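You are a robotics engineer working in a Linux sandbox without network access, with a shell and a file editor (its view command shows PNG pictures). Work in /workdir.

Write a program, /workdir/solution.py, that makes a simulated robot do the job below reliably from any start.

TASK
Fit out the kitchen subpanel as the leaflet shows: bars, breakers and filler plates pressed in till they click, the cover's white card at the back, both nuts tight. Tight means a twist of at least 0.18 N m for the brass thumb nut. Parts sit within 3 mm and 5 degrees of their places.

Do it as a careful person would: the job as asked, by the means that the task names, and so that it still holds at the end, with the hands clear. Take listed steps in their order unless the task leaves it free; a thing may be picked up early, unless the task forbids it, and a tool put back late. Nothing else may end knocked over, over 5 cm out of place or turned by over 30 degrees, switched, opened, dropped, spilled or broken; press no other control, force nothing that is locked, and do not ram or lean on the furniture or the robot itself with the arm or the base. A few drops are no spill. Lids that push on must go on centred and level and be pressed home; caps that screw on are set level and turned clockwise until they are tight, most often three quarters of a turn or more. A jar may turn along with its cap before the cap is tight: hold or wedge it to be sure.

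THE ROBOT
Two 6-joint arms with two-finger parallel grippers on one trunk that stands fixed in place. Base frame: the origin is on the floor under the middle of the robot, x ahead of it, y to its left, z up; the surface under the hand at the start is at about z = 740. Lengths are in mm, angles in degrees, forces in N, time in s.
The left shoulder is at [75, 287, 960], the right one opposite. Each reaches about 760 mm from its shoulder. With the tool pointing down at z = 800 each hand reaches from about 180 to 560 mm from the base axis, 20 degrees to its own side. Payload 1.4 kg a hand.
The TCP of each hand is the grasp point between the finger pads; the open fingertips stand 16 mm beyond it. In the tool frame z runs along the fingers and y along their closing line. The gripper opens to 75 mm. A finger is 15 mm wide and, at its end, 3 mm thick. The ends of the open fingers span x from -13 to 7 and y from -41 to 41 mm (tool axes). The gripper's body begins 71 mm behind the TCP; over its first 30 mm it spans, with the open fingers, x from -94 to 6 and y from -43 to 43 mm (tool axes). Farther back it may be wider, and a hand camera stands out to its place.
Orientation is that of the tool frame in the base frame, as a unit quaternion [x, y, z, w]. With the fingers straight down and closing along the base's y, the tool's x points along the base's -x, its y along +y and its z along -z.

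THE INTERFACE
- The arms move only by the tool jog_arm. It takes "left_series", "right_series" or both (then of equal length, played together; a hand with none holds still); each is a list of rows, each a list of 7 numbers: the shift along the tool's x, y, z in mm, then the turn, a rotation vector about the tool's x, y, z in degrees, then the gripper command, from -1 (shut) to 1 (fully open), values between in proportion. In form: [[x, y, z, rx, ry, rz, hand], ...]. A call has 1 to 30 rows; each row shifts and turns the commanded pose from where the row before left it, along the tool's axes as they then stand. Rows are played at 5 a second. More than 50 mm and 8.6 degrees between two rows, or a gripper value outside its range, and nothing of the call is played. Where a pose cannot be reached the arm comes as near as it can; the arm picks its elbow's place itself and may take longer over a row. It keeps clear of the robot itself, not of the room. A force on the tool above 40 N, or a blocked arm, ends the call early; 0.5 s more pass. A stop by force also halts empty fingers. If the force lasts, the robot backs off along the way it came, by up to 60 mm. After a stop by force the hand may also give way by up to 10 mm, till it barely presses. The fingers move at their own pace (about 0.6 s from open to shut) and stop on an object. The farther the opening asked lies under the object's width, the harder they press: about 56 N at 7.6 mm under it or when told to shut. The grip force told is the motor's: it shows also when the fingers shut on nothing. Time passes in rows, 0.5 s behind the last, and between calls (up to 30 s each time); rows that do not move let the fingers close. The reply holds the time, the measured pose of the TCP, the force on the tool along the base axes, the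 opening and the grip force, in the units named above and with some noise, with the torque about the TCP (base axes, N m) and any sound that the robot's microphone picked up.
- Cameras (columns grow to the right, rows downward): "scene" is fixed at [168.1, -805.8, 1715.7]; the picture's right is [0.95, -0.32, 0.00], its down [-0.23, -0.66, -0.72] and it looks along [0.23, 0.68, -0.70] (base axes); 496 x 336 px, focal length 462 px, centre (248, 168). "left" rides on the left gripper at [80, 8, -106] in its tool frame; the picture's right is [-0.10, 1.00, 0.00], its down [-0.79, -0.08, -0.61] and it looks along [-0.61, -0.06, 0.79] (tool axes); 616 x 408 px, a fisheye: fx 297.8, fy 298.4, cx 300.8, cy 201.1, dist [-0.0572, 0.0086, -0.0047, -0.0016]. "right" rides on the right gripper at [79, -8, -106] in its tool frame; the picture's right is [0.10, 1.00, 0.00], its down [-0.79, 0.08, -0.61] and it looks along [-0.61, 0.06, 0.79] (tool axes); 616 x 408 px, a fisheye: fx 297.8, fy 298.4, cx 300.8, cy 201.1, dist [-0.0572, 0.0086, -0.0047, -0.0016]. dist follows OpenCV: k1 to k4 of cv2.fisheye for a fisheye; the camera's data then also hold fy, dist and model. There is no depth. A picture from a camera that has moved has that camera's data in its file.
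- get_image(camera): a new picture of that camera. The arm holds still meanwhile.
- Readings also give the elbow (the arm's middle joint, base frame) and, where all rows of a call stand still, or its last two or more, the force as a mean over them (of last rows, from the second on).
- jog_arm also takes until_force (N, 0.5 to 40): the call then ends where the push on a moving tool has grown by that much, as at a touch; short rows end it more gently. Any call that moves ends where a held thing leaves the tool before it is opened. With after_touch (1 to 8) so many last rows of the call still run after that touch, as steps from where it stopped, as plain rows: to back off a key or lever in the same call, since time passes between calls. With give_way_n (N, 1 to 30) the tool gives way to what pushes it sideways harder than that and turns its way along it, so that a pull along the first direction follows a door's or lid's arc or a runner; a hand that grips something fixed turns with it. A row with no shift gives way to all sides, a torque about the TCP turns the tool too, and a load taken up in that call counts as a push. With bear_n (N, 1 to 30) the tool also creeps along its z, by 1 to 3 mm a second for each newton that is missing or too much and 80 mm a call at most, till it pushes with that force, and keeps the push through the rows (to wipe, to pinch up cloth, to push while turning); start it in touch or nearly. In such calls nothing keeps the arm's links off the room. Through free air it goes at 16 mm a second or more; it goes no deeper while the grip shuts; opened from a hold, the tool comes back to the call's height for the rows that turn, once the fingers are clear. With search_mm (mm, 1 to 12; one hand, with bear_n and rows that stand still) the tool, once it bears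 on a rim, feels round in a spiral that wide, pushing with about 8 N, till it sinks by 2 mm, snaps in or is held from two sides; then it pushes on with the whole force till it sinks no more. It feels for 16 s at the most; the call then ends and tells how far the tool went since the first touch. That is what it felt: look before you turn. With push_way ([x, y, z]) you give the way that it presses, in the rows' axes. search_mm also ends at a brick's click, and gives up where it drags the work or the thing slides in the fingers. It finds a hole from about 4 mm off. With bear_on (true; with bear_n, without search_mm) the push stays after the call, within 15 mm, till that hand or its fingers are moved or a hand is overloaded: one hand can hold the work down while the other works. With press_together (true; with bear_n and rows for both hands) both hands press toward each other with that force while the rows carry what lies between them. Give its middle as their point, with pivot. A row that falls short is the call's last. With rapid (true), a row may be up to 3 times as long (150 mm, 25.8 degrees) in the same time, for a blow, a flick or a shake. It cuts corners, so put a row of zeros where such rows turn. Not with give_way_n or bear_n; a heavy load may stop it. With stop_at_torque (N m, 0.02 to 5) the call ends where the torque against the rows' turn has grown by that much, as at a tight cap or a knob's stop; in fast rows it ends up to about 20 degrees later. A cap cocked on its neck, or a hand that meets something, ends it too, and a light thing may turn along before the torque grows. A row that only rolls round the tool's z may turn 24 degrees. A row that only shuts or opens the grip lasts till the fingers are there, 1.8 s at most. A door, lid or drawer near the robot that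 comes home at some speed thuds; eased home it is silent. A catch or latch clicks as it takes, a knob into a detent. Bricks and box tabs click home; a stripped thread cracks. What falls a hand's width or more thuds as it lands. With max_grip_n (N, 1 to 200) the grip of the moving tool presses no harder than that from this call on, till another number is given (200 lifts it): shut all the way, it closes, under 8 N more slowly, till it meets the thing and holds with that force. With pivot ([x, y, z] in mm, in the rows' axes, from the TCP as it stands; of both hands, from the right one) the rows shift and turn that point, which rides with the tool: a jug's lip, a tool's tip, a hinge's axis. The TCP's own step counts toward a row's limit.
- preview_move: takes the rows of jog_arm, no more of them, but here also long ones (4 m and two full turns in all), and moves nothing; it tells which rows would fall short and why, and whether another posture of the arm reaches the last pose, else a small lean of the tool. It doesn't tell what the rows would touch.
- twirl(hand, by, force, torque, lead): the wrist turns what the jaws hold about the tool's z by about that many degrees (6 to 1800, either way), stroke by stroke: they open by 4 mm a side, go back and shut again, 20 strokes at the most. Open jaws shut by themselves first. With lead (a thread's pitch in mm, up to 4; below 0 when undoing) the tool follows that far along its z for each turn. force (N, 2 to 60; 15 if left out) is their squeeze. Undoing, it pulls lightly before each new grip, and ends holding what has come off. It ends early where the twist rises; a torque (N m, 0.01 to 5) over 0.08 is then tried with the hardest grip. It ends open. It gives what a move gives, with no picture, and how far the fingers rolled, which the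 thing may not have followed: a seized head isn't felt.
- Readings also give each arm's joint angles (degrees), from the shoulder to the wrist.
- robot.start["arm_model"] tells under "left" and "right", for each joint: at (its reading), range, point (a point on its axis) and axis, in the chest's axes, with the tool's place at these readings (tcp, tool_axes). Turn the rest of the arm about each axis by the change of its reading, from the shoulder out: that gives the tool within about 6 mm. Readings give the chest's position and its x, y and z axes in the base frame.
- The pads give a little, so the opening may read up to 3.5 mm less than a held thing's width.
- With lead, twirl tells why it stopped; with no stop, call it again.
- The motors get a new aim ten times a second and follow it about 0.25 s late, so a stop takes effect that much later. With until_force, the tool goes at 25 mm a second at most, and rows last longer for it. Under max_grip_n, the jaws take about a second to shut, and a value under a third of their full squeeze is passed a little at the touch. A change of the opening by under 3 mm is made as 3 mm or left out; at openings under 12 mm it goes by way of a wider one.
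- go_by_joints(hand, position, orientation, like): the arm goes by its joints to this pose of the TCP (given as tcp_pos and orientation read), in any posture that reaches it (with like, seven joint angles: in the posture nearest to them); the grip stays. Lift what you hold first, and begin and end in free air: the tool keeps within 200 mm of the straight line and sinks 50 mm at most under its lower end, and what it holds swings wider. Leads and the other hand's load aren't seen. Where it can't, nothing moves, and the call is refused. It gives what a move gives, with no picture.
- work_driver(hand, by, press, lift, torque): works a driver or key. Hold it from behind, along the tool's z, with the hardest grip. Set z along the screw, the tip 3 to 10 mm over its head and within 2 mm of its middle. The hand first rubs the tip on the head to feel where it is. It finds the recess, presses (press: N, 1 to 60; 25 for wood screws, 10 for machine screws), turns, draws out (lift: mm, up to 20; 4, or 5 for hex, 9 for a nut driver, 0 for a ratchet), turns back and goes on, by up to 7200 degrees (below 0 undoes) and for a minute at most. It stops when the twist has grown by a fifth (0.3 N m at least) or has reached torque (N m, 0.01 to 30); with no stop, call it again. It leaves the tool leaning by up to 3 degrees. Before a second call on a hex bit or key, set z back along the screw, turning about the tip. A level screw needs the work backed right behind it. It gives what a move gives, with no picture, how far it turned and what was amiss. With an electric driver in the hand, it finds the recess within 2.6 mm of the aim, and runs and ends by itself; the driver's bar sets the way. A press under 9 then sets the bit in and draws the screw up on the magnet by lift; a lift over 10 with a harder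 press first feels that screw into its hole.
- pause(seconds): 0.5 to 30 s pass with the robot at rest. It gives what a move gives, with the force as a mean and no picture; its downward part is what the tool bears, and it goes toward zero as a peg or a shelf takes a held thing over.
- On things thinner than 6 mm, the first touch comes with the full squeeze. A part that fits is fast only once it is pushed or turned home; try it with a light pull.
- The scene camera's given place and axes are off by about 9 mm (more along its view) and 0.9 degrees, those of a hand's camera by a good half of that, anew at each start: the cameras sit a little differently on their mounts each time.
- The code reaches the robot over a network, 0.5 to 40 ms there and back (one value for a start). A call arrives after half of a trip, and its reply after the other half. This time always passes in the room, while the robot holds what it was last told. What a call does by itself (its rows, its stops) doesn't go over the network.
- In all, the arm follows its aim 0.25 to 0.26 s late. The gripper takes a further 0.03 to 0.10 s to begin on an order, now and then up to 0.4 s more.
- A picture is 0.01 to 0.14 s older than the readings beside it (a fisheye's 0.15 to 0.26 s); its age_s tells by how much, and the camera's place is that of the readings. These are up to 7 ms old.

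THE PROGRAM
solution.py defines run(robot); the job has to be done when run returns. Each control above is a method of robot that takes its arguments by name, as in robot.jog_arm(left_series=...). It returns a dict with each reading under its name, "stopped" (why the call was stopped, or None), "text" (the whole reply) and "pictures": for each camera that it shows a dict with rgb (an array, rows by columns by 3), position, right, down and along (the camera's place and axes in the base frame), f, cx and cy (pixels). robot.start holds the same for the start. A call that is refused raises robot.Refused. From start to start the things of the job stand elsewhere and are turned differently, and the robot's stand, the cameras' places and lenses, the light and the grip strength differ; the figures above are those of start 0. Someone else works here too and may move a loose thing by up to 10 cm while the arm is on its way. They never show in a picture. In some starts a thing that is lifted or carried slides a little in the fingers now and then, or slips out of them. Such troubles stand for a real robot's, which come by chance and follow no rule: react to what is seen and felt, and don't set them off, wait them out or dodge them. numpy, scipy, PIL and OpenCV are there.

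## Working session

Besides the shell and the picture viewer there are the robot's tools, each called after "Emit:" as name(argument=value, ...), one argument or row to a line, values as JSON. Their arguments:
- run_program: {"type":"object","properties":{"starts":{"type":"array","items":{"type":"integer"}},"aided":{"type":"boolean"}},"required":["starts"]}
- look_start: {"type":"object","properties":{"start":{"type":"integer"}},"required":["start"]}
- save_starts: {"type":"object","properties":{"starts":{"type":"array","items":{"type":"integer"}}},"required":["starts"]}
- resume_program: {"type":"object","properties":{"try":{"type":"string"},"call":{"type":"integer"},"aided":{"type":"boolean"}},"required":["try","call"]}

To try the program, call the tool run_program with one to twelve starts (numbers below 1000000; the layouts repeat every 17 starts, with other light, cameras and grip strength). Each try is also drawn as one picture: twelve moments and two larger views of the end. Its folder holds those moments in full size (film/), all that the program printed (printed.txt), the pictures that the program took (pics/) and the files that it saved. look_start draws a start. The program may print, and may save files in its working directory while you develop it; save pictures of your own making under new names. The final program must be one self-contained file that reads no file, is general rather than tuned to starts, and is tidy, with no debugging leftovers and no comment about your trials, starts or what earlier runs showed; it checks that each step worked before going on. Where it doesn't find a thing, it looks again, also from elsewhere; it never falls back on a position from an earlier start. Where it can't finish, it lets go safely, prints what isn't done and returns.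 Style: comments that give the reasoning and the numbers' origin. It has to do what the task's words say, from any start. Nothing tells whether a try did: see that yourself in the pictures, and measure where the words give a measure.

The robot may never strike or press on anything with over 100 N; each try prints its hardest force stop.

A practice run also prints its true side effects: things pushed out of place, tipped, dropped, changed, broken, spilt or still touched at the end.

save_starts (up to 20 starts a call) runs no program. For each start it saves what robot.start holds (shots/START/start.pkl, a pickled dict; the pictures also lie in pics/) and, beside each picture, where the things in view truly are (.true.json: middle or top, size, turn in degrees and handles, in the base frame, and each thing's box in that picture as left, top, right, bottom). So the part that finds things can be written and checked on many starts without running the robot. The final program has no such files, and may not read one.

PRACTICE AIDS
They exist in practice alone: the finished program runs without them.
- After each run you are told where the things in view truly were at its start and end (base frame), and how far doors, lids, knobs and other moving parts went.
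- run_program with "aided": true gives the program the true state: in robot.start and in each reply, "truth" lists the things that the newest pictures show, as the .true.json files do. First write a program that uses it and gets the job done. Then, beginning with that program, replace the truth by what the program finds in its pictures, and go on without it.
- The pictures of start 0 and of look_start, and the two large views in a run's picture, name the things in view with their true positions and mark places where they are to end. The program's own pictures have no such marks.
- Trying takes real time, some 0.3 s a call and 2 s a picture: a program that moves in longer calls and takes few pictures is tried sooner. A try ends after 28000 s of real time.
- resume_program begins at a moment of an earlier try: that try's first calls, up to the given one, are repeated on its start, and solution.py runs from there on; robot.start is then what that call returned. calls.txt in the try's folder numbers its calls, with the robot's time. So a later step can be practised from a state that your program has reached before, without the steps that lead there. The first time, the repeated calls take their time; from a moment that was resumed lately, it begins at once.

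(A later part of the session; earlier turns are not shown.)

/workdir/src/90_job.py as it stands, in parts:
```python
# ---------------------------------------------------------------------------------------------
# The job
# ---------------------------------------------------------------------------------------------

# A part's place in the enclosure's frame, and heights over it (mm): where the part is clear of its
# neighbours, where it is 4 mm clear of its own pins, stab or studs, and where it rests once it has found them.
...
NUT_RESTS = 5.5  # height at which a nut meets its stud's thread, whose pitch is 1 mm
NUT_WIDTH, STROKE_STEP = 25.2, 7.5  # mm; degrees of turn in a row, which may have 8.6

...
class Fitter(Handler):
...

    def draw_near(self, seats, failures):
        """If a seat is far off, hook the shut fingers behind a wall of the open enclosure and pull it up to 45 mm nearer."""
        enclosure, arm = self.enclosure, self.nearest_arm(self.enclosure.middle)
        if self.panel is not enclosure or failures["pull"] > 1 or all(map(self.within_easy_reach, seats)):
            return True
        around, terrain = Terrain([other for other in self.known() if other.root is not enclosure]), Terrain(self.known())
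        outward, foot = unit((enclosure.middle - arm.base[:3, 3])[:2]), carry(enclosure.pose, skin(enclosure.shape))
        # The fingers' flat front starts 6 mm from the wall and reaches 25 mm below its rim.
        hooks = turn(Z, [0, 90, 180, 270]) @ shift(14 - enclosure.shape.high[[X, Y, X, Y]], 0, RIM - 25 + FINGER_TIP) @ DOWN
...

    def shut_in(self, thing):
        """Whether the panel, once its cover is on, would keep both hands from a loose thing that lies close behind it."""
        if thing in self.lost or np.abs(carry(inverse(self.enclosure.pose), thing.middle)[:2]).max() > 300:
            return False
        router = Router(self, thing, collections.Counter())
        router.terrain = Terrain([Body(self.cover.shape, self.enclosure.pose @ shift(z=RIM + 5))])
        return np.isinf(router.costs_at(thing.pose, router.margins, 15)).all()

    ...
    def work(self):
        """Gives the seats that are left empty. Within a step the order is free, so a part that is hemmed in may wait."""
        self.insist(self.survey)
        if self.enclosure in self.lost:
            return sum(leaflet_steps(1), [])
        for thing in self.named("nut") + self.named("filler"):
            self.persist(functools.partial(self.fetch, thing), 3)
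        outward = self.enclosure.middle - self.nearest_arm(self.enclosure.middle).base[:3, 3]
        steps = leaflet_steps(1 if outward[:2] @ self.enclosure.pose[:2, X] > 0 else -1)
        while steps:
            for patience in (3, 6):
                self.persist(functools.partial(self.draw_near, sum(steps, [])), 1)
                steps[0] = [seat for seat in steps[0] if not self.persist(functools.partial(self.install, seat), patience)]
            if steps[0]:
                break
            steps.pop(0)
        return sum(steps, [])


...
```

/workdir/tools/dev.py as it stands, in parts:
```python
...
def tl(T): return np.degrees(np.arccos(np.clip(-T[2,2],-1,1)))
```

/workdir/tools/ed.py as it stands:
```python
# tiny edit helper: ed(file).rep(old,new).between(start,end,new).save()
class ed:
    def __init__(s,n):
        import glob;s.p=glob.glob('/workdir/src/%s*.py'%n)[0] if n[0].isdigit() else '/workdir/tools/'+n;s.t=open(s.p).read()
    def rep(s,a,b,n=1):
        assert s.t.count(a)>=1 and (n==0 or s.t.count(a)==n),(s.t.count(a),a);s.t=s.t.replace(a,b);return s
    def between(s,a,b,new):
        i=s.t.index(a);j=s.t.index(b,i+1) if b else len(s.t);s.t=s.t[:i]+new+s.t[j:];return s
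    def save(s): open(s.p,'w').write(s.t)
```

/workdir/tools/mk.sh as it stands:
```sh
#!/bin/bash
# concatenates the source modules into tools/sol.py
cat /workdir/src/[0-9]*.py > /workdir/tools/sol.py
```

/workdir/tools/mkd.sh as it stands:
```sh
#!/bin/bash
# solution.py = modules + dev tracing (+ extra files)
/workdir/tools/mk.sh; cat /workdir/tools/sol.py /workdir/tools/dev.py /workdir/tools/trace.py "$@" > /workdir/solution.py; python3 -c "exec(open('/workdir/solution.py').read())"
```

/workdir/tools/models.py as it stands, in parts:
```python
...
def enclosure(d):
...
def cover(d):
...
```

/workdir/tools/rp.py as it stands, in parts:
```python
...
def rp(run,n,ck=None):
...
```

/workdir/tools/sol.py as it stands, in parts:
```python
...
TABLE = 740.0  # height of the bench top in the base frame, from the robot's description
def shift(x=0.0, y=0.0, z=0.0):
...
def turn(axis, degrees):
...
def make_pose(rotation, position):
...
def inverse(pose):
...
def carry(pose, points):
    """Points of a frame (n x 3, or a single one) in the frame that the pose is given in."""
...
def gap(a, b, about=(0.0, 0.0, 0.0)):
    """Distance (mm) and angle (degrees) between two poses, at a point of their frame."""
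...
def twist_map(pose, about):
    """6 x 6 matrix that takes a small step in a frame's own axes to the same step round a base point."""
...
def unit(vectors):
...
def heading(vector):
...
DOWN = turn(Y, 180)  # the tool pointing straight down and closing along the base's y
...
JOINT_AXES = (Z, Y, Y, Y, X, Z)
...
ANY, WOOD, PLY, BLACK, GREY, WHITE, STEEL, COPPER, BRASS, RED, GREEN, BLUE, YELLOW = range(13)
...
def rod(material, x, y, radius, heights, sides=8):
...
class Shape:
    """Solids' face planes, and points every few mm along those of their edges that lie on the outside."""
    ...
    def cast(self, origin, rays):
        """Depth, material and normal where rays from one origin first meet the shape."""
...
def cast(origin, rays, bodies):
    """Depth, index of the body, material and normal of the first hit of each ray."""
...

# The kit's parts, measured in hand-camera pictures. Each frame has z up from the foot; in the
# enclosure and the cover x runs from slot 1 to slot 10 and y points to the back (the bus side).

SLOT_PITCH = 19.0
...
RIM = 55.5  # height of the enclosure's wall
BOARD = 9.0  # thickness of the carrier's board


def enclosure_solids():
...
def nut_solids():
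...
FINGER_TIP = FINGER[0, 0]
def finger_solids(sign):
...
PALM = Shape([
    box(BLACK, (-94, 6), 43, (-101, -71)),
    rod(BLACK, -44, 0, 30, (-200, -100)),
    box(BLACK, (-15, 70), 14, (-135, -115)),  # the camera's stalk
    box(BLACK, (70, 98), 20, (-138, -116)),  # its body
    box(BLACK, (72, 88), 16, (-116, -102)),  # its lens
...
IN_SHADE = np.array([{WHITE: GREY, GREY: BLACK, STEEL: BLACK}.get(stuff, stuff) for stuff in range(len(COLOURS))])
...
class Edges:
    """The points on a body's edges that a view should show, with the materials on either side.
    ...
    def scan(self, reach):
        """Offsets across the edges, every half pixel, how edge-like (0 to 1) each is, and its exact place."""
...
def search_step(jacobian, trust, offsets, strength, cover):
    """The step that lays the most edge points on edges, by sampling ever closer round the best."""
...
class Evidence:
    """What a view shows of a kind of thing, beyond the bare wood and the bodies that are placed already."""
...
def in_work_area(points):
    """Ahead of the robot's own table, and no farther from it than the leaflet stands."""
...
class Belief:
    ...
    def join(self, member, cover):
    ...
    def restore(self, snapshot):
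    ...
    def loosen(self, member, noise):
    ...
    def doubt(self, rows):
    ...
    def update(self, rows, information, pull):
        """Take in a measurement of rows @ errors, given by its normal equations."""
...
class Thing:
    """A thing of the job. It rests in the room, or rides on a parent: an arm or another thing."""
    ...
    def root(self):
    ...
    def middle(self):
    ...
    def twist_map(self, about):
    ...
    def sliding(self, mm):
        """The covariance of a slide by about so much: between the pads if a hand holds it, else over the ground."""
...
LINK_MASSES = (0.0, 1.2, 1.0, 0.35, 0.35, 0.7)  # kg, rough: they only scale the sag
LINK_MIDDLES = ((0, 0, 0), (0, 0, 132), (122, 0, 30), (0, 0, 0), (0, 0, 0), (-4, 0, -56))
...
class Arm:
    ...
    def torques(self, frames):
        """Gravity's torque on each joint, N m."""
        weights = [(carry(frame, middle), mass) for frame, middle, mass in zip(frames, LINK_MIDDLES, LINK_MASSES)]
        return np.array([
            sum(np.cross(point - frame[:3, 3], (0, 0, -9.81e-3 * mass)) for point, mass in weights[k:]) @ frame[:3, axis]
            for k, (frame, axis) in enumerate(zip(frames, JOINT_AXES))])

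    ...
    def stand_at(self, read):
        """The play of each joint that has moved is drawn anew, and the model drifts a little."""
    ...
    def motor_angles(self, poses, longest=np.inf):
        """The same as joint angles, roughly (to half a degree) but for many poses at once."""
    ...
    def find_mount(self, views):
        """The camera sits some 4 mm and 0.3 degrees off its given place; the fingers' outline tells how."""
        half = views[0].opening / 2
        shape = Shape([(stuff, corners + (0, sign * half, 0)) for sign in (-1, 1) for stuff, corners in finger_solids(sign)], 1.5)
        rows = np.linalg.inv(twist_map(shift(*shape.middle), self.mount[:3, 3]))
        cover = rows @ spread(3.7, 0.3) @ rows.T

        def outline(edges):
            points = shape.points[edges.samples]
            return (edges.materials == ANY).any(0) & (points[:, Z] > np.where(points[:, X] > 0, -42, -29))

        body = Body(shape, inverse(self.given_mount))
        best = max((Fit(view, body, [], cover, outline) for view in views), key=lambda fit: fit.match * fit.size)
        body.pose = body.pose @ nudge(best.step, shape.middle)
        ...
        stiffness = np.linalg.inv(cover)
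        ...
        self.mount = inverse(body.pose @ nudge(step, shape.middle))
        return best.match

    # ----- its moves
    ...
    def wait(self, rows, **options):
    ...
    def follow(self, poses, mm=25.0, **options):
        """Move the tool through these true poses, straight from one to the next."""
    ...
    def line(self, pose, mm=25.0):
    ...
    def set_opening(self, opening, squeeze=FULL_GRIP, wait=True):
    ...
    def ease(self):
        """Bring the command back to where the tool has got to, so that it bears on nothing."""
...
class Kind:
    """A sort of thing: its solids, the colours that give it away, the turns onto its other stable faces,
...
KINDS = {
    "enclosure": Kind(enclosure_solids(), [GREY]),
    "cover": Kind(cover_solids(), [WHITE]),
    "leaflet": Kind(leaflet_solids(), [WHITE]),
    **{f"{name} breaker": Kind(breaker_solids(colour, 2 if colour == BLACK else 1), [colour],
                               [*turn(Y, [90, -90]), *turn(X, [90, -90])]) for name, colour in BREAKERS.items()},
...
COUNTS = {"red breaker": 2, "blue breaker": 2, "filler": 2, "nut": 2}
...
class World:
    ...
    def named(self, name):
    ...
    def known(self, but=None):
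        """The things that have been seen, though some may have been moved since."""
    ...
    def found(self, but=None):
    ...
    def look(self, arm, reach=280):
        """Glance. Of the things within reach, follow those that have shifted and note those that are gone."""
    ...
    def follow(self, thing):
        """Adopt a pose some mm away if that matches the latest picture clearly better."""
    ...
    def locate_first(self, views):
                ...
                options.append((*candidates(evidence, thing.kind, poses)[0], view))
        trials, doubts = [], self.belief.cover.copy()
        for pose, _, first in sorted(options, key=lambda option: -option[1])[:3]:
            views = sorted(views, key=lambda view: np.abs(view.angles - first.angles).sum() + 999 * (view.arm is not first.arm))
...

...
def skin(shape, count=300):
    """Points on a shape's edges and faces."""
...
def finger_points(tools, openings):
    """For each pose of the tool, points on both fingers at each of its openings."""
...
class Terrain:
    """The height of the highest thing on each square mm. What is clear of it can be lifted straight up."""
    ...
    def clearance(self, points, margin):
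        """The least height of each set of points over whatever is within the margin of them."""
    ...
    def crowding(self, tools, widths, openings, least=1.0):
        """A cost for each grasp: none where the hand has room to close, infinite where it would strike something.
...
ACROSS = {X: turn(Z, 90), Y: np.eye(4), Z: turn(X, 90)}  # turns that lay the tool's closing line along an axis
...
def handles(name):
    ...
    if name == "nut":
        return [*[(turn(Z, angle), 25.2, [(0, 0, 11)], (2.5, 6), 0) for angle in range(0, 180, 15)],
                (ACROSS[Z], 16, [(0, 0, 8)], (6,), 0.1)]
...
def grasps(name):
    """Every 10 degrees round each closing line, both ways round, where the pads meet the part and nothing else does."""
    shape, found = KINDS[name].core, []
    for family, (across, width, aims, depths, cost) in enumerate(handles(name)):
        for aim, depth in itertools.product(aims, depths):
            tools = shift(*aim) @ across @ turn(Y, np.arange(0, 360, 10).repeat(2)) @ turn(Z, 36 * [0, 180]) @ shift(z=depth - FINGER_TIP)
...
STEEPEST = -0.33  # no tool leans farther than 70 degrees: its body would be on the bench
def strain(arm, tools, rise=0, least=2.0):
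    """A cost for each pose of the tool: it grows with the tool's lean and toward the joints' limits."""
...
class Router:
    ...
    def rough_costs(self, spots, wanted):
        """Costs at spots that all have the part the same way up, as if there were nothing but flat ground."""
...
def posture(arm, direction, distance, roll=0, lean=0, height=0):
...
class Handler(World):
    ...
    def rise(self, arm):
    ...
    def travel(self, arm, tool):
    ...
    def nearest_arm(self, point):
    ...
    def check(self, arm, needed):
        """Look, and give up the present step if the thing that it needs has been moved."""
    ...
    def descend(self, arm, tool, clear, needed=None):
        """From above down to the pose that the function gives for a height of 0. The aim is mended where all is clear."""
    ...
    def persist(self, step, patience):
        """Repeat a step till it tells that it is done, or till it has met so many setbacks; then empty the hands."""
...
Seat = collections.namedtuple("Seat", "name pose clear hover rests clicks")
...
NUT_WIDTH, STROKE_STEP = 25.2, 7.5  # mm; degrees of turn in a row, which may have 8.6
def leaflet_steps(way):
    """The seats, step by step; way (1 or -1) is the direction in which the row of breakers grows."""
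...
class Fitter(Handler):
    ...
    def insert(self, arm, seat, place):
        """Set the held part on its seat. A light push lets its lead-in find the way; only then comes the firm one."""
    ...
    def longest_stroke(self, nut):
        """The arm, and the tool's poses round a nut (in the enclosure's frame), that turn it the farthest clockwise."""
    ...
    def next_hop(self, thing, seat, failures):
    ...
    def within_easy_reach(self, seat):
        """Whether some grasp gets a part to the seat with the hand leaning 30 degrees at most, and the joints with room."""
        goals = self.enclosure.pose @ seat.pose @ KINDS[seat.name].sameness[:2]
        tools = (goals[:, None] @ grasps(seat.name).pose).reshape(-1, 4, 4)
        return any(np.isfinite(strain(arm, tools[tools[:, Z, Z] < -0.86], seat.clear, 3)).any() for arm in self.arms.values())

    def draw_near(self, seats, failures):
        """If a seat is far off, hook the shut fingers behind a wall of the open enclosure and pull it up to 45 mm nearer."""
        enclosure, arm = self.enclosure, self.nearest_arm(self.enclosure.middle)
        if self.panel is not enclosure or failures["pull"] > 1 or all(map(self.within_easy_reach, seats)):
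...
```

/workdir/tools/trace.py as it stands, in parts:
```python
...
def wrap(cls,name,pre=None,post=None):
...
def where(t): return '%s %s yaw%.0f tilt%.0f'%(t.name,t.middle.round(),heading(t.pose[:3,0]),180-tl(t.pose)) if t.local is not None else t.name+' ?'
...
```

```bash
cd /workdir/src; grep -n "\.along\b\|\.edges\b\|\.off\b\|\.weight\b\|find_mount" *.py | cut -c1-120; for f in *.py; do awk -v f=${f:0:2} 'length($0)>120{print f":"NR": "$0}' $f; done
```

```text
20_shapes.py:45:        self.ends, self.along = samples[:, :2].astype(int), samples[:, 2:3]
20_shapes.py:47:        points = starts + self.along * (ends - starts)
20_shapes.py:49:        self.ends, self.along = self.ends[outside], self.along[outside]
40_vision.py:202:            self.edges = edges
40_vision.py:223:        self.off, self.weight = off, weight
60_arm.py:127:    def find_mount(self, views):
85_handle.py:76:                        arm.find_mount(views[-4:])
10:145:     """Degrees left to the nearest joint limit. The elbow's count a third: nearly stretched, it gains little reach by them."""
20:30:             self.faces += [(material, corners[three], plane[:3]) for three, plane in zip(hull.simplices, hull.equations)]
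30:72:     return [rod(BRASS, 0, 0, 8.5, (0, 7), 16), rod(BRASS, 0, 0, 12.6, (6, 16), 24), rod(BLACK, 0, 0, 2.9, (-0.05, 16.05))]
30:75: CELLS = np.array([(-95, 88), (-95, 20), (-95, -35), (-95, -90), (15, 98), (15, 45), (15, -8)])  # the carrier's, for breakers
40:34:     scores[..., STEEL] = np.maximum(scores[..., STEEL], scores[..., [WHITE, WOOD, PLY]].max(-1) - 0.25)  # it glints, or mirrors the bench
40:75:         return self.centre + self.focal * points[..., :2] * (angle * np.polyval(self.lens, angle**2) / radius)[..., None]
40:145:         shaded = np.where(self.depth < 220, IN_SHADE[self.materials], self.materials)  # so near, the hand's shadow may fall
45:19:         # Of these many, take again and again the one that is farthest from all taken; it stands for those nearest to it.
45:21:         places = np.float32(np.c_[np.c_[points, normals * shape.radius / np.sqrt(count) * 3] * density, 1000 * materials])
45:56:         depth, material = (cv2.resize(np.float32(values).reshape(rows // 2, -1), (columns, rows), interpolation=cv2.INTER_NEAREST)
45:62:         for key in () if kind.large else kind.keys:  # patches of its colour far larger than itself are floor or furniture
45:63:             window, open_ = [int(4 * kind.shape.radius * view.focal[0] / max(self.pose[Z, 3] - TABLE, 100))] * 2, self.depth > 150
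45:65:             self.backdrop += np.minimum(excess, 1.5 * cv2.blur(excess, window) / (cv2.blur(np.float32(open_), window) + 0.05))
45:96:     """Poses at rest on one of these floors, within an area, that put a spot of a key colour on a pixel of that colour."""
45:130:         centre, scatter = centre + best.mean(0), np.linalg.cholesky(0.8 * best.T @ best / len(best) + 0.2 * scatter @ scatter.T)
60:45:             sum(np.cross(point - frame[:3, 3], (0, 0, -9.81e-3 * mass)) for point, mass in weights[k:]) @ frame[:3, axis]
60:72:         self.stand_at(make_pose(Rotation.from_quat(reply[self.side + "_orientation"]).as_matrix(), reply[self.side + "_tcp_pos"]))
60:130:         shape = Shape([(stuff, corners + (0, sign * half, 0)) for sign in (-1, 1) for stuff, corners in finger_solids(sign)], 1.5)
60:216:         """Push straight down with that force, with the held part or else the fingertips, rocking by so many degrees; then ease off.
60:232:         points = [skin(PALM, 500), finger_points(np.eye(4)[None], np.array([[self.opening, 37.5 * (self.grip + 1)]]))[0]]
70:13:         self.rests = np.array([shift(z=-carry(tip, self.shape.corners)[:, Z].min()) @ tip for tip in (np.eye(4), *tips)])
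70:27:         close = np.linalg.norm(carry(poses, self.shape.middle) - carry(other, self.shape.middle), axis=-1) < self.shape.radius / 2
70:43:     "nut": Kind(nut_solids(), [BRASS], turn(Y, [53, 90, 180]), np.arange(0, 360, 15)),  # at 53 it rests on collar and head
70:58:         self.things = [Thing(self.belief, name, kind) for name, kind in KINDS.items() for _ in range(COUNTS.get(name, 1))]
70:78:         return [Evidence(view, [other for other in self.found(thing) if other.root is not thing], thing.kind) for view in views]
70:99:             fit, pose = max(((self.fit(view, thing, *start), start[0]) for start in starts), key=lambda pair: pair[0].match)
70:107:         """After a long move the camera may be so far off that one edge is taken for the next. All things at once tell."""
70:113:         edges = {thing: Edges(view, body, [other for other in bodies.values() if other is not body] + view.fingers(), 120)
70:117:             jacobian = np.vstack([some.jacobian @ np.linalg.inv(thing.twist_map(about)) for thing, some in edges.items()])
70:118:             trust, scans = np.hstack([some.trust for some in edges.values()]), [some.scan(24) for some in edges.values()]
70:119:             step = search_step(jacobian, trust, scans[0][0], np.vstack([scan[1] for scan in scans]), 3 * self.belief.doubt(rows))
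70:120:             information = jacobian.T @ (jacobian * trust[:, None]) * 4 / trust.sum()  # it counts as four points good to a pixel
70:151:             if thing.parent is None and np.linalg.norm(thing.middle - view.pose[:3, 3]) < reach + thing.shape.radius / 2:
70:156:                 if fit.size > 20 and fit.match < (0.15 if thing is self.carrier else 0.3):  # plywood on wood hardly shows
70:165:         if thing.parent is self.view.arm:  # it may have slid between the pads by the 5 mm from one of its edges to the next
70:168:         fits = [(self.fit(self.view, thing, pose, thing.sliding(4 if pose is poses[0] else 1.5)), pose) for pose in poses]
70:177:         """Suppose a thing to be at a pose and take in the views: how well its edges match, and the belief after that."""
70:192:         merits = [trial.match + gain / most + 0.04 * (pose[Z, Z] > 0.95) for trial, (pose, gain) in zip(trials, options)]
70:204:         depth = cast(thing.middle, np.array([[0, 0, -1.0]]), [other for other in self.found() if other.root is not thing])[0]
70:208:         """If a loose thing seems to lie flat on what is under it, or on the carrier's board, then it does so exactly."""
70:217:         boxes = [(carry(inverse(thing.pose), points) - thing.shape.middle, thing.shape.high - thing.shape.middle) for thing in self.found()]
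70:221:         """Find a thing anywhere in these views; else among the others, since the floor may outshine it with its own colour."""
70:229:                 if kind.large and thing.local is not None:  # it looks much the same either way round, but a shove doesn't turn it so
70:230:                     options = [(pose if pose[:3, X] @ thing.pose[:3, X] > 0 else pose @ kind.turns[0], gain) for pose, gain in options]
70:234:                 apart = np.linalg.norm(carry(poses, kind.shape.middle) - carry(options[0][0], kind.shape.middle), axis=1)
70:263:             views = sorted(views, key=lambda view: np.abs(view.angles - first.angles).sum() + 999 * (view.arm is not first.arm))
70:268:         best = self.trial(thing, shift(*thing.pose[:2, 3], TABLE) @ turn(Z, heading(thing.pose[:3, X])), views, 2 * thing.kind.slack)
80:29:         self.widened = {margin: cv2.dilate(self.heights, np.uint8(np.hypot(*np.indices([2 * margin + 1] * 2) - margin) < margin + 0.5))
80:43:         return tuple(np.clip((points[..., k] + np.float32(0.5 - self.CORNER[k])).astype(np.int32), 0, self.SIZE[k] - 1) for k in (X, Y))
80:81:                 (ACROSS[Z], 44.2, [(x, y, 22) for x in {0, round(width / 2 - 8.8), round(8.8 - width / 2)} for y in (-31, 31)], (3, 6), 0.2)]
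80:85:         ends = [(ACROSS[X], 2 * hole - 20.4, [(0, 0, 19)], (0, 3), 0.1), (ACROSS[X], 2 * hole - 16.2, [(0, 0, 11)], (2, 5), 0.2)]
80:98:     return [(turn(Z, 90 + angle), 21.2, [(-120, 0, 14), (120, 0, 14)], (7, 9.5), abs(angle) / 100) for angle in range(-20, 21, 10)]
80:124:             tools = shift(*aim) @ across @ turn(Y, np.arange(0, 360, 10).repeat(2)) @ turn(Z, 36 * [0, 180]) @ shift(z=depth - FINGER_TIP)
80:125:             hand = np.hstack([finger_points(tools, np.full((len(tools), 1), width + 3.2)), carry(np.float32(tools), skin(PALM, 500))])
80:144:     near = np.flatnonzero((tools[:, Z, Z] < STEEPEST) & (np.linalg.norm(tools[:, :2, 3] - arm.base[:2, 3], axis=1) < 750))
80:167:         self.prices = 1 + self.grasps.cost + 0.7 * np.array([[failures[arm, k] for k in self.grasps.family] for arm in self.arms])
80:184:         counts double; from 30 degrees on parts start to slide off their seats, and at 40 a regrasp is the lesser evil."""
80:196:         """Closing fingers pull a light part round to themselves. So where a grasp can't be had, try approaches near it."""
80:200:         steps = np.c_[random.uniform(-3, 3, (count, 3)), unit(random.normal(0, (1, 0.3, 1), (count, 3))) * np.radians(skew)[:, None]]
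80:214:                 costs[number, grasp[k]], approaches[number, grasp[k]], openings[number, grasp[k]] = price[k], tries[k], gapes[k]
80:224:         spots = shift(*middles.T, floors) @ turn(Z, random.uniform(0, 360, len(middles))) @ shift(*-carry(rest, shape.middle)[:2]) @ rest
80:228:         spots = spots[(np.abs(terrain.heights[terrain.cells(foot)] - floors[:, None]).max(1) < 0.7) & (floors < highest)]
80:230:         cost = np.select([terrain.clearance(points, margin) > -0.7 for margin in (terrain.WIDE, terrain.ROOMY)], [0, 0.3], np.inf)
80:245:             some = np.flatnonzero(wanted[number] & (tools[:, Z, Z] < STEEPEST) & (lowest > ground + self.ground_margins))
80:254:         costs = np.vstack([np.float32([start, *ends]), *[self.rough_costs(spots, wanted) for spots, _ in stops]]).reshape(len(places), -1)
80:257:         costs, prices, unchecked = costs[:, ways], np.float32(self.prices.ravel()[ways]), set(range(1 + len(goals), len(places)))
80:314:             # The hand then opens to 50 mm and sinks till its lower finger is down, or nearly: that end may fall a little.
85:13:     return arm.base @ turn(Z, side * direction) @ shift(distance, 0, height) @ turn(Z, side * roll) @ turn(Y, lean) @ DOWN
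85:64:             self.travel(arm, posture(arm, *values + scatter * random.uniform(-1, 1, 4) * (10, 30, 25, 10), -40 * scatter))
85:134:         """From above down to the pose that the function gives for a height of 0. The aim is mended where all is clear."""
85:160:         depth = carry(thing.pose, thing.shape.corners)[:, Z].max() - carry(thing.pose @ hop.approach, (0, 0, FINGER_TIP))[Z]
85:163:         self.descend(arm, lambda height: shift(*min(height, 7) * back, height) @ thing.pose @ hop.approach, depth + 6, thing)
90:9: BREAKER_SLOTS = {1.5: "black", 3: "red", 4: "red", 5: "yellow", 7: "blue", 8: "green", 9: "blue"}  # as the leaflet shows
90:21:         [Seat("neutral bar", shift(0, 66, 4), 26, 12, 1.3, True), Seat("ground bar", shift(0, -66, 4), 26, 12, 1.3, True)],
90:32:         """How far a part's foot is at the most to the side of its place in the enclosure, and how high its middle is over it."""
90:42:         """Come down in stairs, correcting at each: friction lets a small move land true only while the arm keeps sinking."""
90:59:         # Breakers stand 1.4 mm apart. One comes down 4 mm away from its neighbour; between two, it is lined up over them.
90:203:             if not self.insert(arm, seat, min(places, key=lambda place: gap(self.enclosure.pose @ place, hop.target)[1])):
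90:243:         """Whether some grasp gets a part to the seat with the hand leaning 30 degrees at most, and the joints with room."""
90:246:         return any(np.isfinite(strain(arm, tools[tools[:, Z, Z] < -0.86], seat.clear, 3)).any() for arm in self.arms.values())
90:249:         """If a seat is far off, hook the shut fingers behind a wall of the open enclosure and pull it up to 45 mm nearer."""
90:253:         around, terrain = Terrain([other for other in self.known() if other.root is not enclosure]), Terrain(self.known())
90:256:         hooks = turn(Z, [0, 90, 180, 270]) @ shift(14 - enclosure.shape.high[[X, Y, X, Y]], 0, RIM - 25 + FINGER_TIP) @ DOWN
90:257:         for hook, length in itertools.product(sorted(hooks, key=lambda hook: (enclosure.pose @ hook)[:2, X] @ outward), (45, 35, 25, 15)):
90:284:         """Whether the panel, once its cover is on, would keep both hands from a loose thing that lies close behind it."""
90:302:         """Gives the seats that are left empty. Within a step the order is free, so a part that is hemmed in may wait."""
90:313:                 steps[0] = [seat for seat in steps[0] if not self.persist(functools.partial(self.install, seat), patience)]
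```

```bash
cd /workdir/tools; cat > /tmp/wrap.txt <<'E'
@10:145
    """Degrees left to the nearest joint limit. The elbow's count a third, since it gains little reach by them."""
@20:30
            self.faces += [(material, corners[three], plane[:3])
                           for three, plane in zip(hull.simplices, hull.equations)]
@20:45
        ends, along = samples[:, :2].astype(int), samples[:, 2:3]
@20:46
        starts, stops = self.corners[ends.T]
@20:47
        points = starts + along * (stops - starts)
@20:49-50
        self.ends, self.points, self.tangents = ends[outside], points[outside], unit(stops - starts)[outside]
@30:72
    collar, head = rod(BRASS, 0, 0, 8.5, (0, 7), 16), rod(BRASS, 0, 0, NUT_WIDTH / 2, (6, 16), 24)
    return [collar, head, rod(BLACK, 0, 0, 2.9, (-0.05, 16.05))]
@30:75
# The middles of the carrier's cells for breakers; the first is the double breaker's.
CELLS = np.array([(-95, 88), (-95, 20), (-95, -35), (-95, -90), (15, 98), (15, 45), (15, -8)])
@40:34
    mirrored = scores[..., [WHITE, WOOD, PLY]].max(-1) - 0.25  # steel glints, or mirrors what it stands on
    scores[..., STEEL] = np.maximum(scores[..., STEEL], mirrored)
@40:75
        scale = angle * np.polyval(self.lens, angle**2) / radius
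        return self.centre + self.focal * points[..., :2] * scale[..., None]
@40:145
        shaded = np.where(self.depth < 220, IN_SHADE[self.materials], self.materials)  # in reach of the hand's shadow
@40:202
@40:223
@45:19
        # Again and again take the one that is farthest from all taken; it stands for those nearest to it.
@45:21
        places = np.c_[points, normals * shape.radius / np.sqrt(count) * 3] * density
        places = np.float32(np.c_[places, 1000 * materials])
@45:56-57
        depth, material = (np.float32(values).reshape(rows // 2, -1).repeat(2, 0).repeat(2, 1)
                           for values in (depth, material))
@45:62-65
        # Patches of its colour that are far larger than itself are floor or furniture.
        window = [int(4 * kind.shape.radius * view.focal[0] / max(self.pose[Z, 3] - TABLE, 100))] * 2
        uncovered = np.float32(self.depth > 150)
        for key in () if kind.large else kind.keys:
            excess = np.maximum(view.scores[..., key] - self.backdrop, 0) * uncovered
            self.backdrop += np.minimum(excess, 1.5 * cv2.blur(excess, window) / (cv2.blur(uncovered, window) + 0.05))
@45:96
    """Poses at rest on one of these floors, within an area, that put a spot of a key colour on such a pixel."""
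@45:130
        scatter = np.linalg.cholesky(0.8 * best.T @ best / len(best) + 0.2 * scatter @ scatter.T)
        centre = centre + best.mean(0)
@60:42-46
        """Gravity's torque on each joint, N m."""
        points = np.array([carry(frame, middle) for frame, middle in zip(frames, LINK_MIDDLES)])
        weights = np.outer(LINK_MASSES, (0, 0, -9.81e-3))
        return np.array([np.cross(points[k:] - frame[:3, 3], weights[k:]).sum(0) @ frame[:3, axis]
                         for k, (frame, axis) in enumerate(zip(frames, JOINT_AXES))])
@60:72
        axes = Rotation.from_quat(reply[self.side + "_orientation"]).as_matrix()
        self.stand_at(make_pose(axes, reply[self.side + "_tcp_pos"]))
@60:130
        shape = Shape([(stuff, corners + (0, sign * half, 0))
                       for sign in (-1, 1) for stuff, corners in finger_solids(sign)], 1.5)
@60:216
        """Push the held part, or else the fingertips, straight down with that force, rocking by so many degrees.
@60:232
        openings = np.array([[self.opening, 37.5 * (self.grip + 1)]])  # as it is, and as it has been told to become
        points = [skin(PALM, 500), finger_points(np.eye(4)[None], openings)[0]]
@70:13
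        self.rests = np.array([shift(z=-carry(tip, self.shape.corners)[:, Z].min()) @ tip
                               for tip in (np.eye(4), *tips)])
@70:27
        apart = np.linalg.norm(carry(poses, self.shape.middle) - carry(other, self.shape.middle), axis=-1)
@70:29
        return (apart < self.shape.radius / 2) & (traces.max(-1) > 1 + 2 * np.cos(np.radians(25)))
@70:43
    # Tipped by 53 degrees, a nut rests on its collar and its head.
    "nut": Kind(nut_solids(), [BRASS], turn(Y, [53, 90, 180]), np.arange(0, 360, 15)),
@70:58
        self.things = [Thing(self.belief, name, kind)
                       for name, kind in KINDS.items() for _ in range(COUNTS.get(name, 1))]
@70:77-78
    def apart_from(self, thing):
        """The found things, without this one and what rides on it."""
        return [other for other in self.found(thing) if other.root is not thing]

    def evidence(self, thing, views):
        return [Evidence(view, self.apart_from(thing), thing.kind) for view in views]
@70:99
            tries = [(self.fit(view, thing, pose, doubt), pose) for pose, doubt in starts]
            fit, pose = max(tries, key=lambda pair: pair[0].match)
@70:107
        """After a long move the camera may be so far off that one edge is taken for the next; all things tell it."""
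@70:113-121
        edges = {}
        for thing, body in bodies.items():
            if thing.root.parent is None:
                others = [other for other in bodies.values() if other is not body]
                edges[thing] = Edges(view, body, others + view.fingers(), 120)
        edges = {thing: some for thing, some in edges.items() if len(some.trust)}
        if sum(some.trust.sum() for some in edges.values()) > 40:
            jacobian = np.vstack([some.jacobian @ np.linalg.inv(thing.twist_map(about))
                                  for thing, some in edges.items()])
            trust = np.hstack([some.trust for some in edges.values()])
            offsets, strengths, _ = zip(*[some.scan(24) for some in edges.values()])
            step = search_step(jacobian, trust, offsets[0], np.vstack(strengths), 3 * self.belief.doubt(rows))
            information = jacobian.T @ (jacobian * trust[:, None]) * 4 / trust.sum()  # as four points good to a pixel
            self.belief.update(rows, information, information @ step)
@70:151
            distance = np.linalg.norm(thing.middle - view.pose[:3, 3])
            if thing.parent is None and distance < reach + thing.shape.radius / 2:
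@70:156
                least = 0.15 if thing is self.carrier else 0.3  # plywood on wood hardly shows
                if fit.size > 20 and fit.match < least:
@70:165
        if thing.parent is self.view.arm:  # it may have slid between the pads by the 5 mm from one edge to the next
@70:168
        fits = [(self.fit(self.view, thing, pose, thing.sliding(1.5 if k else 4)), pose)
                for k, pose in enumerate(poses)]
@70:177
        """Suppose a thing to be at a pose and take in the views: how well its edges match, and the belief then."""
@70:192
        merits = [trial.match + gain / most + 0.04 * (pose[Z, Z] > 0.95)
                  for trial, (pose, gain) in zip(trials, options)]
@70:204
        depth = cast(thing.middle, np.array([[0, 0, -1.0]]), self.apart_from(thing))[0]
@70:208
        """If a loose thing seems to lie flat on what is under it, or on the carrier's board, it does so exactly."""
@70:217-218
        near = [np.abs(carry(inverse(thing.pose), points) - thing.shape.middle)
                < thing.shape.high - thing.shape.middle + 80 for thing in self.found()]
        return np.all(near, -1).any(0) & in_work_area(points)
@70:221
        """Find a thing anywhere in these views; else among the others, since the floor may outdo it in its colour."""
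@70:229-230
                if kind.large and thing.local is not None:  # alike either way round, but no shove turns it so far
                    options = [(pose if pose[:3, X] @ thing.pose[:3, X] > 0 else pose @ kind.turns[0], gain)
                               for pose, gain in options]
@70:234
                apart = np.linalg.norm(carry(poses - options[0][0], kind.shape.middle), axis=1)
@70:263
            views = sorted(views, key=lambda view: (view.arm is not first.arm, np.abs(view.angles - first.angles).sum()))
@70:268
        flat = shift(*thing.pose[:2, 3], TABLE) @ turn(Z, heading(thing.pose[:3, X]))
        best = self.trial(thing, flat, views, 2 * thing.kind.slack)
@80:29-30
        self.widened = {}
        for margin in (self.TIGHT, self.ROOMY, self.WIDE):
            disc = np.hypot(*np.indices([2 * margin + 1] * 2) - margin) < margin + 0.5
            self.widened[margin] = cv2.dilate(self.heights, np.uint8(disc))
@80:43
        cells = ((points[..., k] + np.float32(0.5 - self.CORNER[k])).astype(np.int32) for k in (X, Y))
        return tuple(np.clip(indices, 0, size - 1) for indices, size in zip(cells, self.SIZE))
@80:77-81
        sides, width = [(0, 0, 50), (0, 0, 28), (0, -24, 28), (0, 24, 28)], 36.6 if name == "black breaker" else 17.6
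        shoulders = [(x, y, 22) for x in {0, round(width / 2 - 8.8), round(8.8 - width / 2)} for y in (-31, 31)]
        return [(ACROSS[Y], 41.8, [(-4, 0, 51), (0, 0, 51), (4, 0, 51), (0, 0, 53)], (2.5, 5), 0),
                (ACROSS[X], width, sides, (8,), 0),
                (ACROSS[Z], 57.6, [(0, -9, 28.8)], (3, 6), 0.4),
                (ACROSS[Z], 44.2, shoulders, (3, 6), 0.2)]
@80:85
        ends = [(ACROSS[X], 2 * hole - 20.4, [(0, 0, 19)], (0, 3), 0.1),
                (ACROSS[X], 2 * hole - 16.2, [(0, 0, 11)], (2, 5), 0.2)]
@80:98
    knobs = [(-120, 0, 14), (120, 0, 14)]
    return [(turn(Z, 90 + angle), 21.2, knobs, (7, 9.5), abs(angle) / 100) for angle in range(-20, 21, 10)]
@80:124-125
            tools = shift(*aim) @ across @ ways @ shift(z=depth - FINGER_TIP)
            fingers = finger_points(tools, np.full((len(tools), 1), width + 3.2))
            hand = np.hstack([fingers, carry(np.float32(tools), skin(PALM, 500))])
@80:144
    distance = np.linalg.norm(tools[:, :2, 3] - arm.base[:2, 3], axis=1)
    near = np.flatnonzero((tools[:, Z, Z] < STEEPEST) & (distance < 750))
@80:167
        failed = np.array([[failures[arm, family] for family in self.grasps.family] for arm in self.arms])
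        self.prices = 1 + self.grasps.cost + 0.7 * failed
@80:183-184
        """At its seat the camera should see the part over the walls, and it should be pressed over its middle.

        The hand's lean counts double; from 30 degrees on parts start to slide off their seats, and at 40
        a regrasp is the lesser evil.
        """
@80:196
        """Closing fingers pull a light part round to themselves. So where a grasp can't be had, try poses near it."""
@80:200
        shifts, axes = random.uniform(-3, 3, (count, 3)), unit(random.normal(0, (1, 0.3, 1), (count, 3)))
        steps = np.c_[shifts, axes * np.radians(skew)[:, None]]
@80:214
                way = number, grasp[k]
                costs[way], approaches[way], openings[way] = price[k], tries[k], gapes[k]
@80:224
        centred = shift(*-carry(rest, shape.middle)[:2]) @ rest
        spots = shift(*middles.T, floors) @ turn(Z, random.uniform(0, 360, len(middles))) @ centred
@80:228
        uneven = np.abs(terrain.heights[terrain.cells(foot)] - floors[:, None]).max(1)
        spots = spots[(uneven < 0.7) & (floors < highest)]
@80:230
        clear = [terrain.clearance(points, margin) > -0.7 for margin in (terrain.WIDE, terrain.ROOMY)]
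        cost = np.select(clear, [0, 0.3], np.inf)
@80:245
            possible = (tools[:, Z, Z] < STEEPEST) & (lowest > ground + self.ground_margins)
            some = np.flatnonzero(wanted[number] & possible)
@80:254
        costs = np.vstack([np.float32([start, *ends]), *[self.rough_costs(spots, wanted) for spots, _ in stops]])
        costs = costs.reshape(len(places), -1)
@80:257
        costs, prices = costs[:, ways], np.float32(self.prices.ravel()[ways])
        unchecked = set(range(1 + len(goals), len(places)))
@80:314
            # The hand then opens to 50 mm and sinks till its lower finger is down, or nearly: the end may fall a bit.
@85:13
    place = arm.base @ turn(Z, side * direction) @ shift(distance, 0, height)
    return place @ turn(Z, side * roll) @ turn(Y, lean) @ DOWN
@85:64
            varied = values + scatter * random.uniform(-1, 1, 4) * (10, 30, 25, 10)
            self.travel(arm, posture(arm, *varied, height=-40 * scatter))
@85:134
        """From above down to the pose that tool gives for a height of 0. The aim is mended where all is clear."""
@85:160-163
        tip = carry(thing.pose @ hop.approach, (0, 0, FINGER_TIP))
        depth, back = carry(thing.pose, thing.shape.corners)[:, Z].max() - tip[Z], -(thing.pose @ hop.approach)[:2, Z]

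        def tool(height):
            # A leaning hand keeps back till the last 7 mm, lest a fingertip land on a shoulder of the part.
            return shift(*min(height, 7) * back, height) @ thing.pose @ hop.approach

        self.descend(arm, tool, depth + 6, thing)
@90:9
# The slots as the leaflet shows them; the double breaker takes 1 and 2.
BREAKER_SLOTS = {1.5: "black", 3: "red", 4: "red", 5: "yellow", 7: "blue", 8: "green", 9: "blue"}
@90:21
        [Seat(name, shift(0, y, 4), 26, 12, 1.3, True) for name, y in (("neutral bar", 66), ("ground bar", -66))],
@90:32
        """How far a part's foot is at most to the side of its place in the enclosure, and how high it is over it."""
@90:42
        """Come down in stairs, correcting at each: friction lets a small move land true only while the arm sinks."""
@90:59
        # Breakers stand 1.4 mm apart. One comes down 4 mm from its neighbour; between two, it is lined up over them.
@90:203
            place = min(places, key=lambda place: gap(self.enclosure.pose @ place, hop.target)[1])
            if not self.insert(arm, seat, place):
@90:243-246
        """Whether some grasp gets a part to the seat with a lean of 30 degrees at most and room in the joints."""
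        goals = self.enclosure.pose @ seat.pose @ KINDS[seat.name].sameness[:2]
        tools = (goals[:, None] @ grasps(seat.name).pose).reshape(-1, 4, 4)
        upright = tools[tools[:, Z, Z] < -0.86]
        return any(np.isfinite(strain(arm, upright, seat.clear, 3)).any() for arm in self.arms.values())
@90:284
        """Whether the panel, once its cover is on, would keep both hands from a loose thing close behind it."""
@90:302
        """Gives the seats that are left empty. Within a step the order is free, so a hemmed-in part may wait."""
@90:313
                steps[0] = [seat for seat in steps[0]
                            if not self.persist(functools.partial(self.install, seat), patience)]
E
python3 - <<'E'
import re,glob,collections
items=re.split(r'^@',open('/tmp/wrap.txt').read(),flags=re.M)[1:]
by=collections.defaultdict(list)
for it in items:
    head,_,body=it.partition('\n');f,r=head.split(':');a,_,b=r.partition('-');by[f].append((int(a),int(b or a),body))
for f,L in by.items():
    p=glob.glob('/workdir/src/%s*.py'%f)[0];T=open(p).read().splitlines(True)
    for a,b,body in sorted(L,reverse=True):
        if b>a or len(T[a-1])<=121: print(f,a,b,'|',T[a-1].strip()[:60],'...',T[b-1].strip()[:60])
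        T[a-1:b]=[body]
    open(p,'w').write(''.join(T))
E
```

```text
20 49 50 | self.ends, self.along = self.ends[outside], self.along[outsi ... self.points, self.tangents = points[outside], unit(ends - st
20 47 47 | points = starts + self.along * (ends - starts) ... points = starts + self.along * (ends - starts)
20 46 46 | starts, ends = self.corners[self.ends.T] ... starts, ends = self.corners[self.ends.T]
20 45 45 | self.ends, self.along = samples[:, :2].astype(int), samples[ ... self.ends, self.along = samples[:, :2].astype(int), samples[
40 223 223 | self.off, self.weight = off, weight ... self.off, self.weight = off, weight
40 202 202 | self.edges = edges ... self.edges = edges
45 62 65 | for key in () if kind.large else kind.keys:  # patches of it ... self.backdrop += np.minimum(excess, 1.5 * cv2.blur(excess, w
45 56 57 | depth, material = (cv2.resize(np.float32(values).reshape(row ... for values in (depth, material))
60 42 46 | """Gravity's torque on each joint, N m.""" ... for k, (frame, axis) in enumerate(zip(frames, JOINT_AXES))])
70 229 230 | if kind.large and thing.local is not None:  # it looks much  ... options = [(pose if pose[:3, X] @ thing.pose[:3, X] > 0 else
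70 217 218 | boxes = [(carry(inverse(thing.pose), points) - thing.shape.m ... return np.any([(np.abs(inside) < half + 80).all(1) for insid
70 113 121 | edges = {thing: Edges(view, body, [other for other in bodies ... self.belief.update(rows, information, information @ step)
70 77 78 | def evidence(self, thing, views): ... return [Evidence(view, [other for other in self.found(thing)
70 29 29 | return close & (traces.max(-1) > 1 + 2 * np.cos(np.radians(2 ... return close & (traces.max(-1) > 1 + 2 * np.cos(np.radians(2
80 183 184 | """At its seat the camera should see the part over the walls ... counts double; from 30 degrees on parts start to slide off t
80 124 125 | tools = shift(*aim) @ across @ turn(Y, np.arange(0, 360, 10) ... hand = np.hstack([finger_points(tools, np.full((len(tools), 
80 77 81 | sides, width = [(0, 0, 50), (0, 0, 28), (0, -24, 28), (0, 24 ... (ACROSS[Z], 44.2, [(x, y, 22) for x in {0, round(width / 2 -
80 29 30 | self.widened = {margin: cv2.dilate(self.heights, np.uint8(np ... for margin in (self.TIGHT, self.ROOMY, self.WIDE)}
85 160 163 | depth = carry(thing.pose, thing.shape.corners)[:, Z].max() - ... self.descend(arm, lambda height: shift(*min(height, 7) * bac
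90 243 246 | """Whether some grasp gets a part to the seat with the hand  ... return any(np.isfinite(strain(arm, tools[tools[:, Z, Z] < -0
```

```bash
cd /workdir/tools; python3 - <<'E'
from ed import ed
e=ed('10');e.t='''"""Fits out the kitchen subpanel: bars, breakers, cover, nuts and filler plates, in the leaflet's order.

The motors' readings miss the hand's true place by more than the parts' fits allow, so all rests on the
hand cameras. Models of the parts are laid onto the edges in each picture, and one Kalman filter keeps
the poses of all things together with the errors of both arms. For each part a planner finds a grasp
that suits both where it lies and its seat, or else a chain of regrasps. The part is lined up by sight
and pressed till it is heard to click. After any setback the part is looked for and planned for anew.
"""

'''+e.t;e.save()
ed('30').rep('''BOARD = 9.0  # thickness of the carrier's board
''','''BOARD = 9.0  # thickness of the carrier's board
NUT_WIDTH = 25.2
''').rep("# The kit's parts, measured in hand-camera pictures. Each frame has z up from the foot; in the\n# enclosure and the cover x runs from slot 1 to slot 10 and y points to the back (the bus side).\n",
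'''# ---------------------------------------------------------------------------------------------
# The kit's parts, measured in hand-camera pictures. Each frame has z up from the foot; in the
# enclosure and the cover x runs from slot 1 to slot 10 and y points to the back (the bus side).
# ---------------------------------------------------------------------------------------------
''').save()
ed('80').rep('''    shape, found = KINDS[name].core, []
''','''    shape, found = KINDS[name].core, []
    ways = turn(Y, np.arange(0, 360, 10).repeat(2)) @ turn(Z, 36 * [0, 180])
''').rep("(turn(Z, angle), 25.2,","(turn(Z, angle), NUT_WIDTH,").save()
ed('60').rep("        return best.match\n","").save()
ed('70').rep('''        trials, doubts = [], self.belief.cover.copy()
''','''        if not options:
            return
        trials, doubts = [], self.belief.cover.copy()
''').save()
ed('90').rep("NUT_WIDTH, STROKE_STEP = 25.2, 7.5  # mm; degrees of turn in a row, which may have 8.6","STROKE_STEP = 7.5  # degrees by which a nut is turned in one row; the limit is 8.6").between("    def draw_near(","    def shut_in(",'''    def plan_pull(self, arm):
        """Where the shut fingers can hook behind a wall (in the enclosure's frame), and how far they can pull."""
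        enclosure, terrain = self.enclosure, Terrain(self.known())
        around = Terrain([other for other in self.known() if other.root is not enclosure])
        outward, foot = unit((enclosure.middle - arm.base[:3, 3])[:2]), carry(enclosure.pose, skin(enclosure.shape))
        # The fingers' flat front starts 6 mm from the wall and reaches 25 mm below its rim.
        walls = enclosure.shape.high[[X, Y, X, Y]]
        hooks = turn(Z, [0, 90, 180, 270]) @ shift(14 - walls, 0, RIM - 25 + FINGER_TIP) @ DOWN
        hooks = sorted(hooks, key=lambda hook: (enclosure.pose @ hook)[:2, X] @ outward)
        for hook, length in itertools.product(hooks, (45, 35, 25, 15)):
            tools, way = enclosure.pose @ hook @ shift([0, length + 6]), (enclosure.pose @ hook)[:3, X] * (1, 1, 0)
            if (way[:2] @ outward < -0.4 and around.clearance(foot + length * way, around.ROOMY) > -2
                    and strain(arm, tools).max() + terrain.crowding(tools[:1], np.zeros(1), np.zeros(1))[0] < np.inf):
                return hook, length
        return None, 0

    def draw_near(self, seats, failures):
        """If a seat is far off, pull the open enclosure a little nearer; tells whether that is done with."""
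        enclosure, arm = self.enclosure, self.nearest_arm(self.enclosure.middle)
        if self.panel is not enclosure or failures["pull"] > 1 or all(map(self.within_easy_reach, seats)):
            return True
        hook, length = self.plan_pull(arm)
        if not length:
            return True
        failures["pull"] += 1
        self.rise(arm)
        arm.set_opening(0, wait=False)
        self.travel(arm, enclosure.pose @ hook)
        self.check(arm, enclosure)
        self.descend(arm, lambda height: shift(z=height) @ enclosure.pose @ hook, 32, enclosure)
        start = enclosure.pose @ hook
        end, way = start @ shift(length + 6), start[:3, X] * (1, 1, 0)
        for _ in range(6):  # the wrist gives way by 6 mm for each newton, and each further move adds to the pull
            if gap(arm.pose, end)[0] < 6 or not arm.follow([end], 5, may_stop=True):
                break
        arm.ease()
        enclosure.local = shift(*max((arm.pose - start)[:3, 3] @ way - 6, 0) * way) @ enclosure.local
        self.belief.loosen(enclosure, enclosure.sliding(5))
        arm.line(shift(z=40) @ enclosure.pose @ hook)
        self.rise(arm)
        self.look(arm)
        arm.set_opening(75)
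        return False

''').rep("        if self.enclosure in self.lost:\n            return sum","        if self.lost & {self.enclosure, self.cover}:\n            return sum").save()
E
cd ../src; for f in *.py; do awk -v f=${f:0:2} 'length($0)>120{print f":"NR": "$0}' $f; done; cd ../tools; ./mkd.sh; tail -c 200 ../src/90_job.py | od -c | tail -3; grep -n "jog_arm" -A0 ../runs/031_start47/calls.txt | sed -n 1,2p; grep -n "stop\|block" ../runs/031_start47/calls.txt | head -3
```

```text
70:284:             views = sorted(views, key=lambda view: (view.arm is not first.arm, np.abs(view.angles - first.angles).sum()))
0000260   b   p   a   n   e   l       i   s       f   i   t   t   e   d
0000300       o   u   t   .   "   )  \n
0000310
1:1 2.4 s jog_arm
2:2 5.0 s jog_arm
```

```bash
cd /workdir/tools; python3 - <<'E'
from ed import ed
ed('70').rep("            views = sorted(views, key=lambda view: (view.arm is not first.arm, np.abs(view.angles - first.angles).sum()))\n","            views = sorted(views, key=lambda view: (view.arm is not first.arm, abs(view.angles - first.angles).sum()))\n").save()
E
./mkd.sh; OMP_NUM_THREADS=1 python3 t57.py 030_start30 & cat > /tmp/t62.py <<'E'
exec(open('/workdir/tools/rp.py').read())
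import glob
w=restore(sorted(glob.glob('/workdir/runs/030_start17/ck_*_turn.pkl'))[1],None)
for n in w.named('nut'):
    if n.parent is w.enclosure:
        a,t=w.longest_stroke(n);print(a.side,len(t),tl(t[0]),a.motor_angles(w.enclosure.pose@t)[:,2].min())
w=restore(sorted(glob.glob('/workdir/runs/030_start30/ck_*_neutralbar.pkl'))[0],None)
print(w.plan_pull(w.arms['left'])[1],[w.within_easy_reach(s) for s in sum(leaflet_steps(1),[])])
th=w.named('black breaker')[0];print(w.next_hop(th,leaflet_steps(1)[1][0],collections.Counter()).final)
E
OMP_NUM_THREADS=1 python3 /tmp/t62.py; wait
```

```text
left 21 29.999999999999993 -44.867342037886964
left 28 20.00000000000001 -8.879164927774266
35 [False, True, True, True, True, True, True, True, True, True, True, True, True, True]
False
030_start30 61s 
```

```bash
cd /workdir; rm -rf src_bak6; cp -r src src_bak6; rm -rf runs/00* runs/01[0-6]* 2>/dev/null; df -h /workdir | tail -1
```

```text
/dev/vda        252G  8.0G   74G  10% /
```

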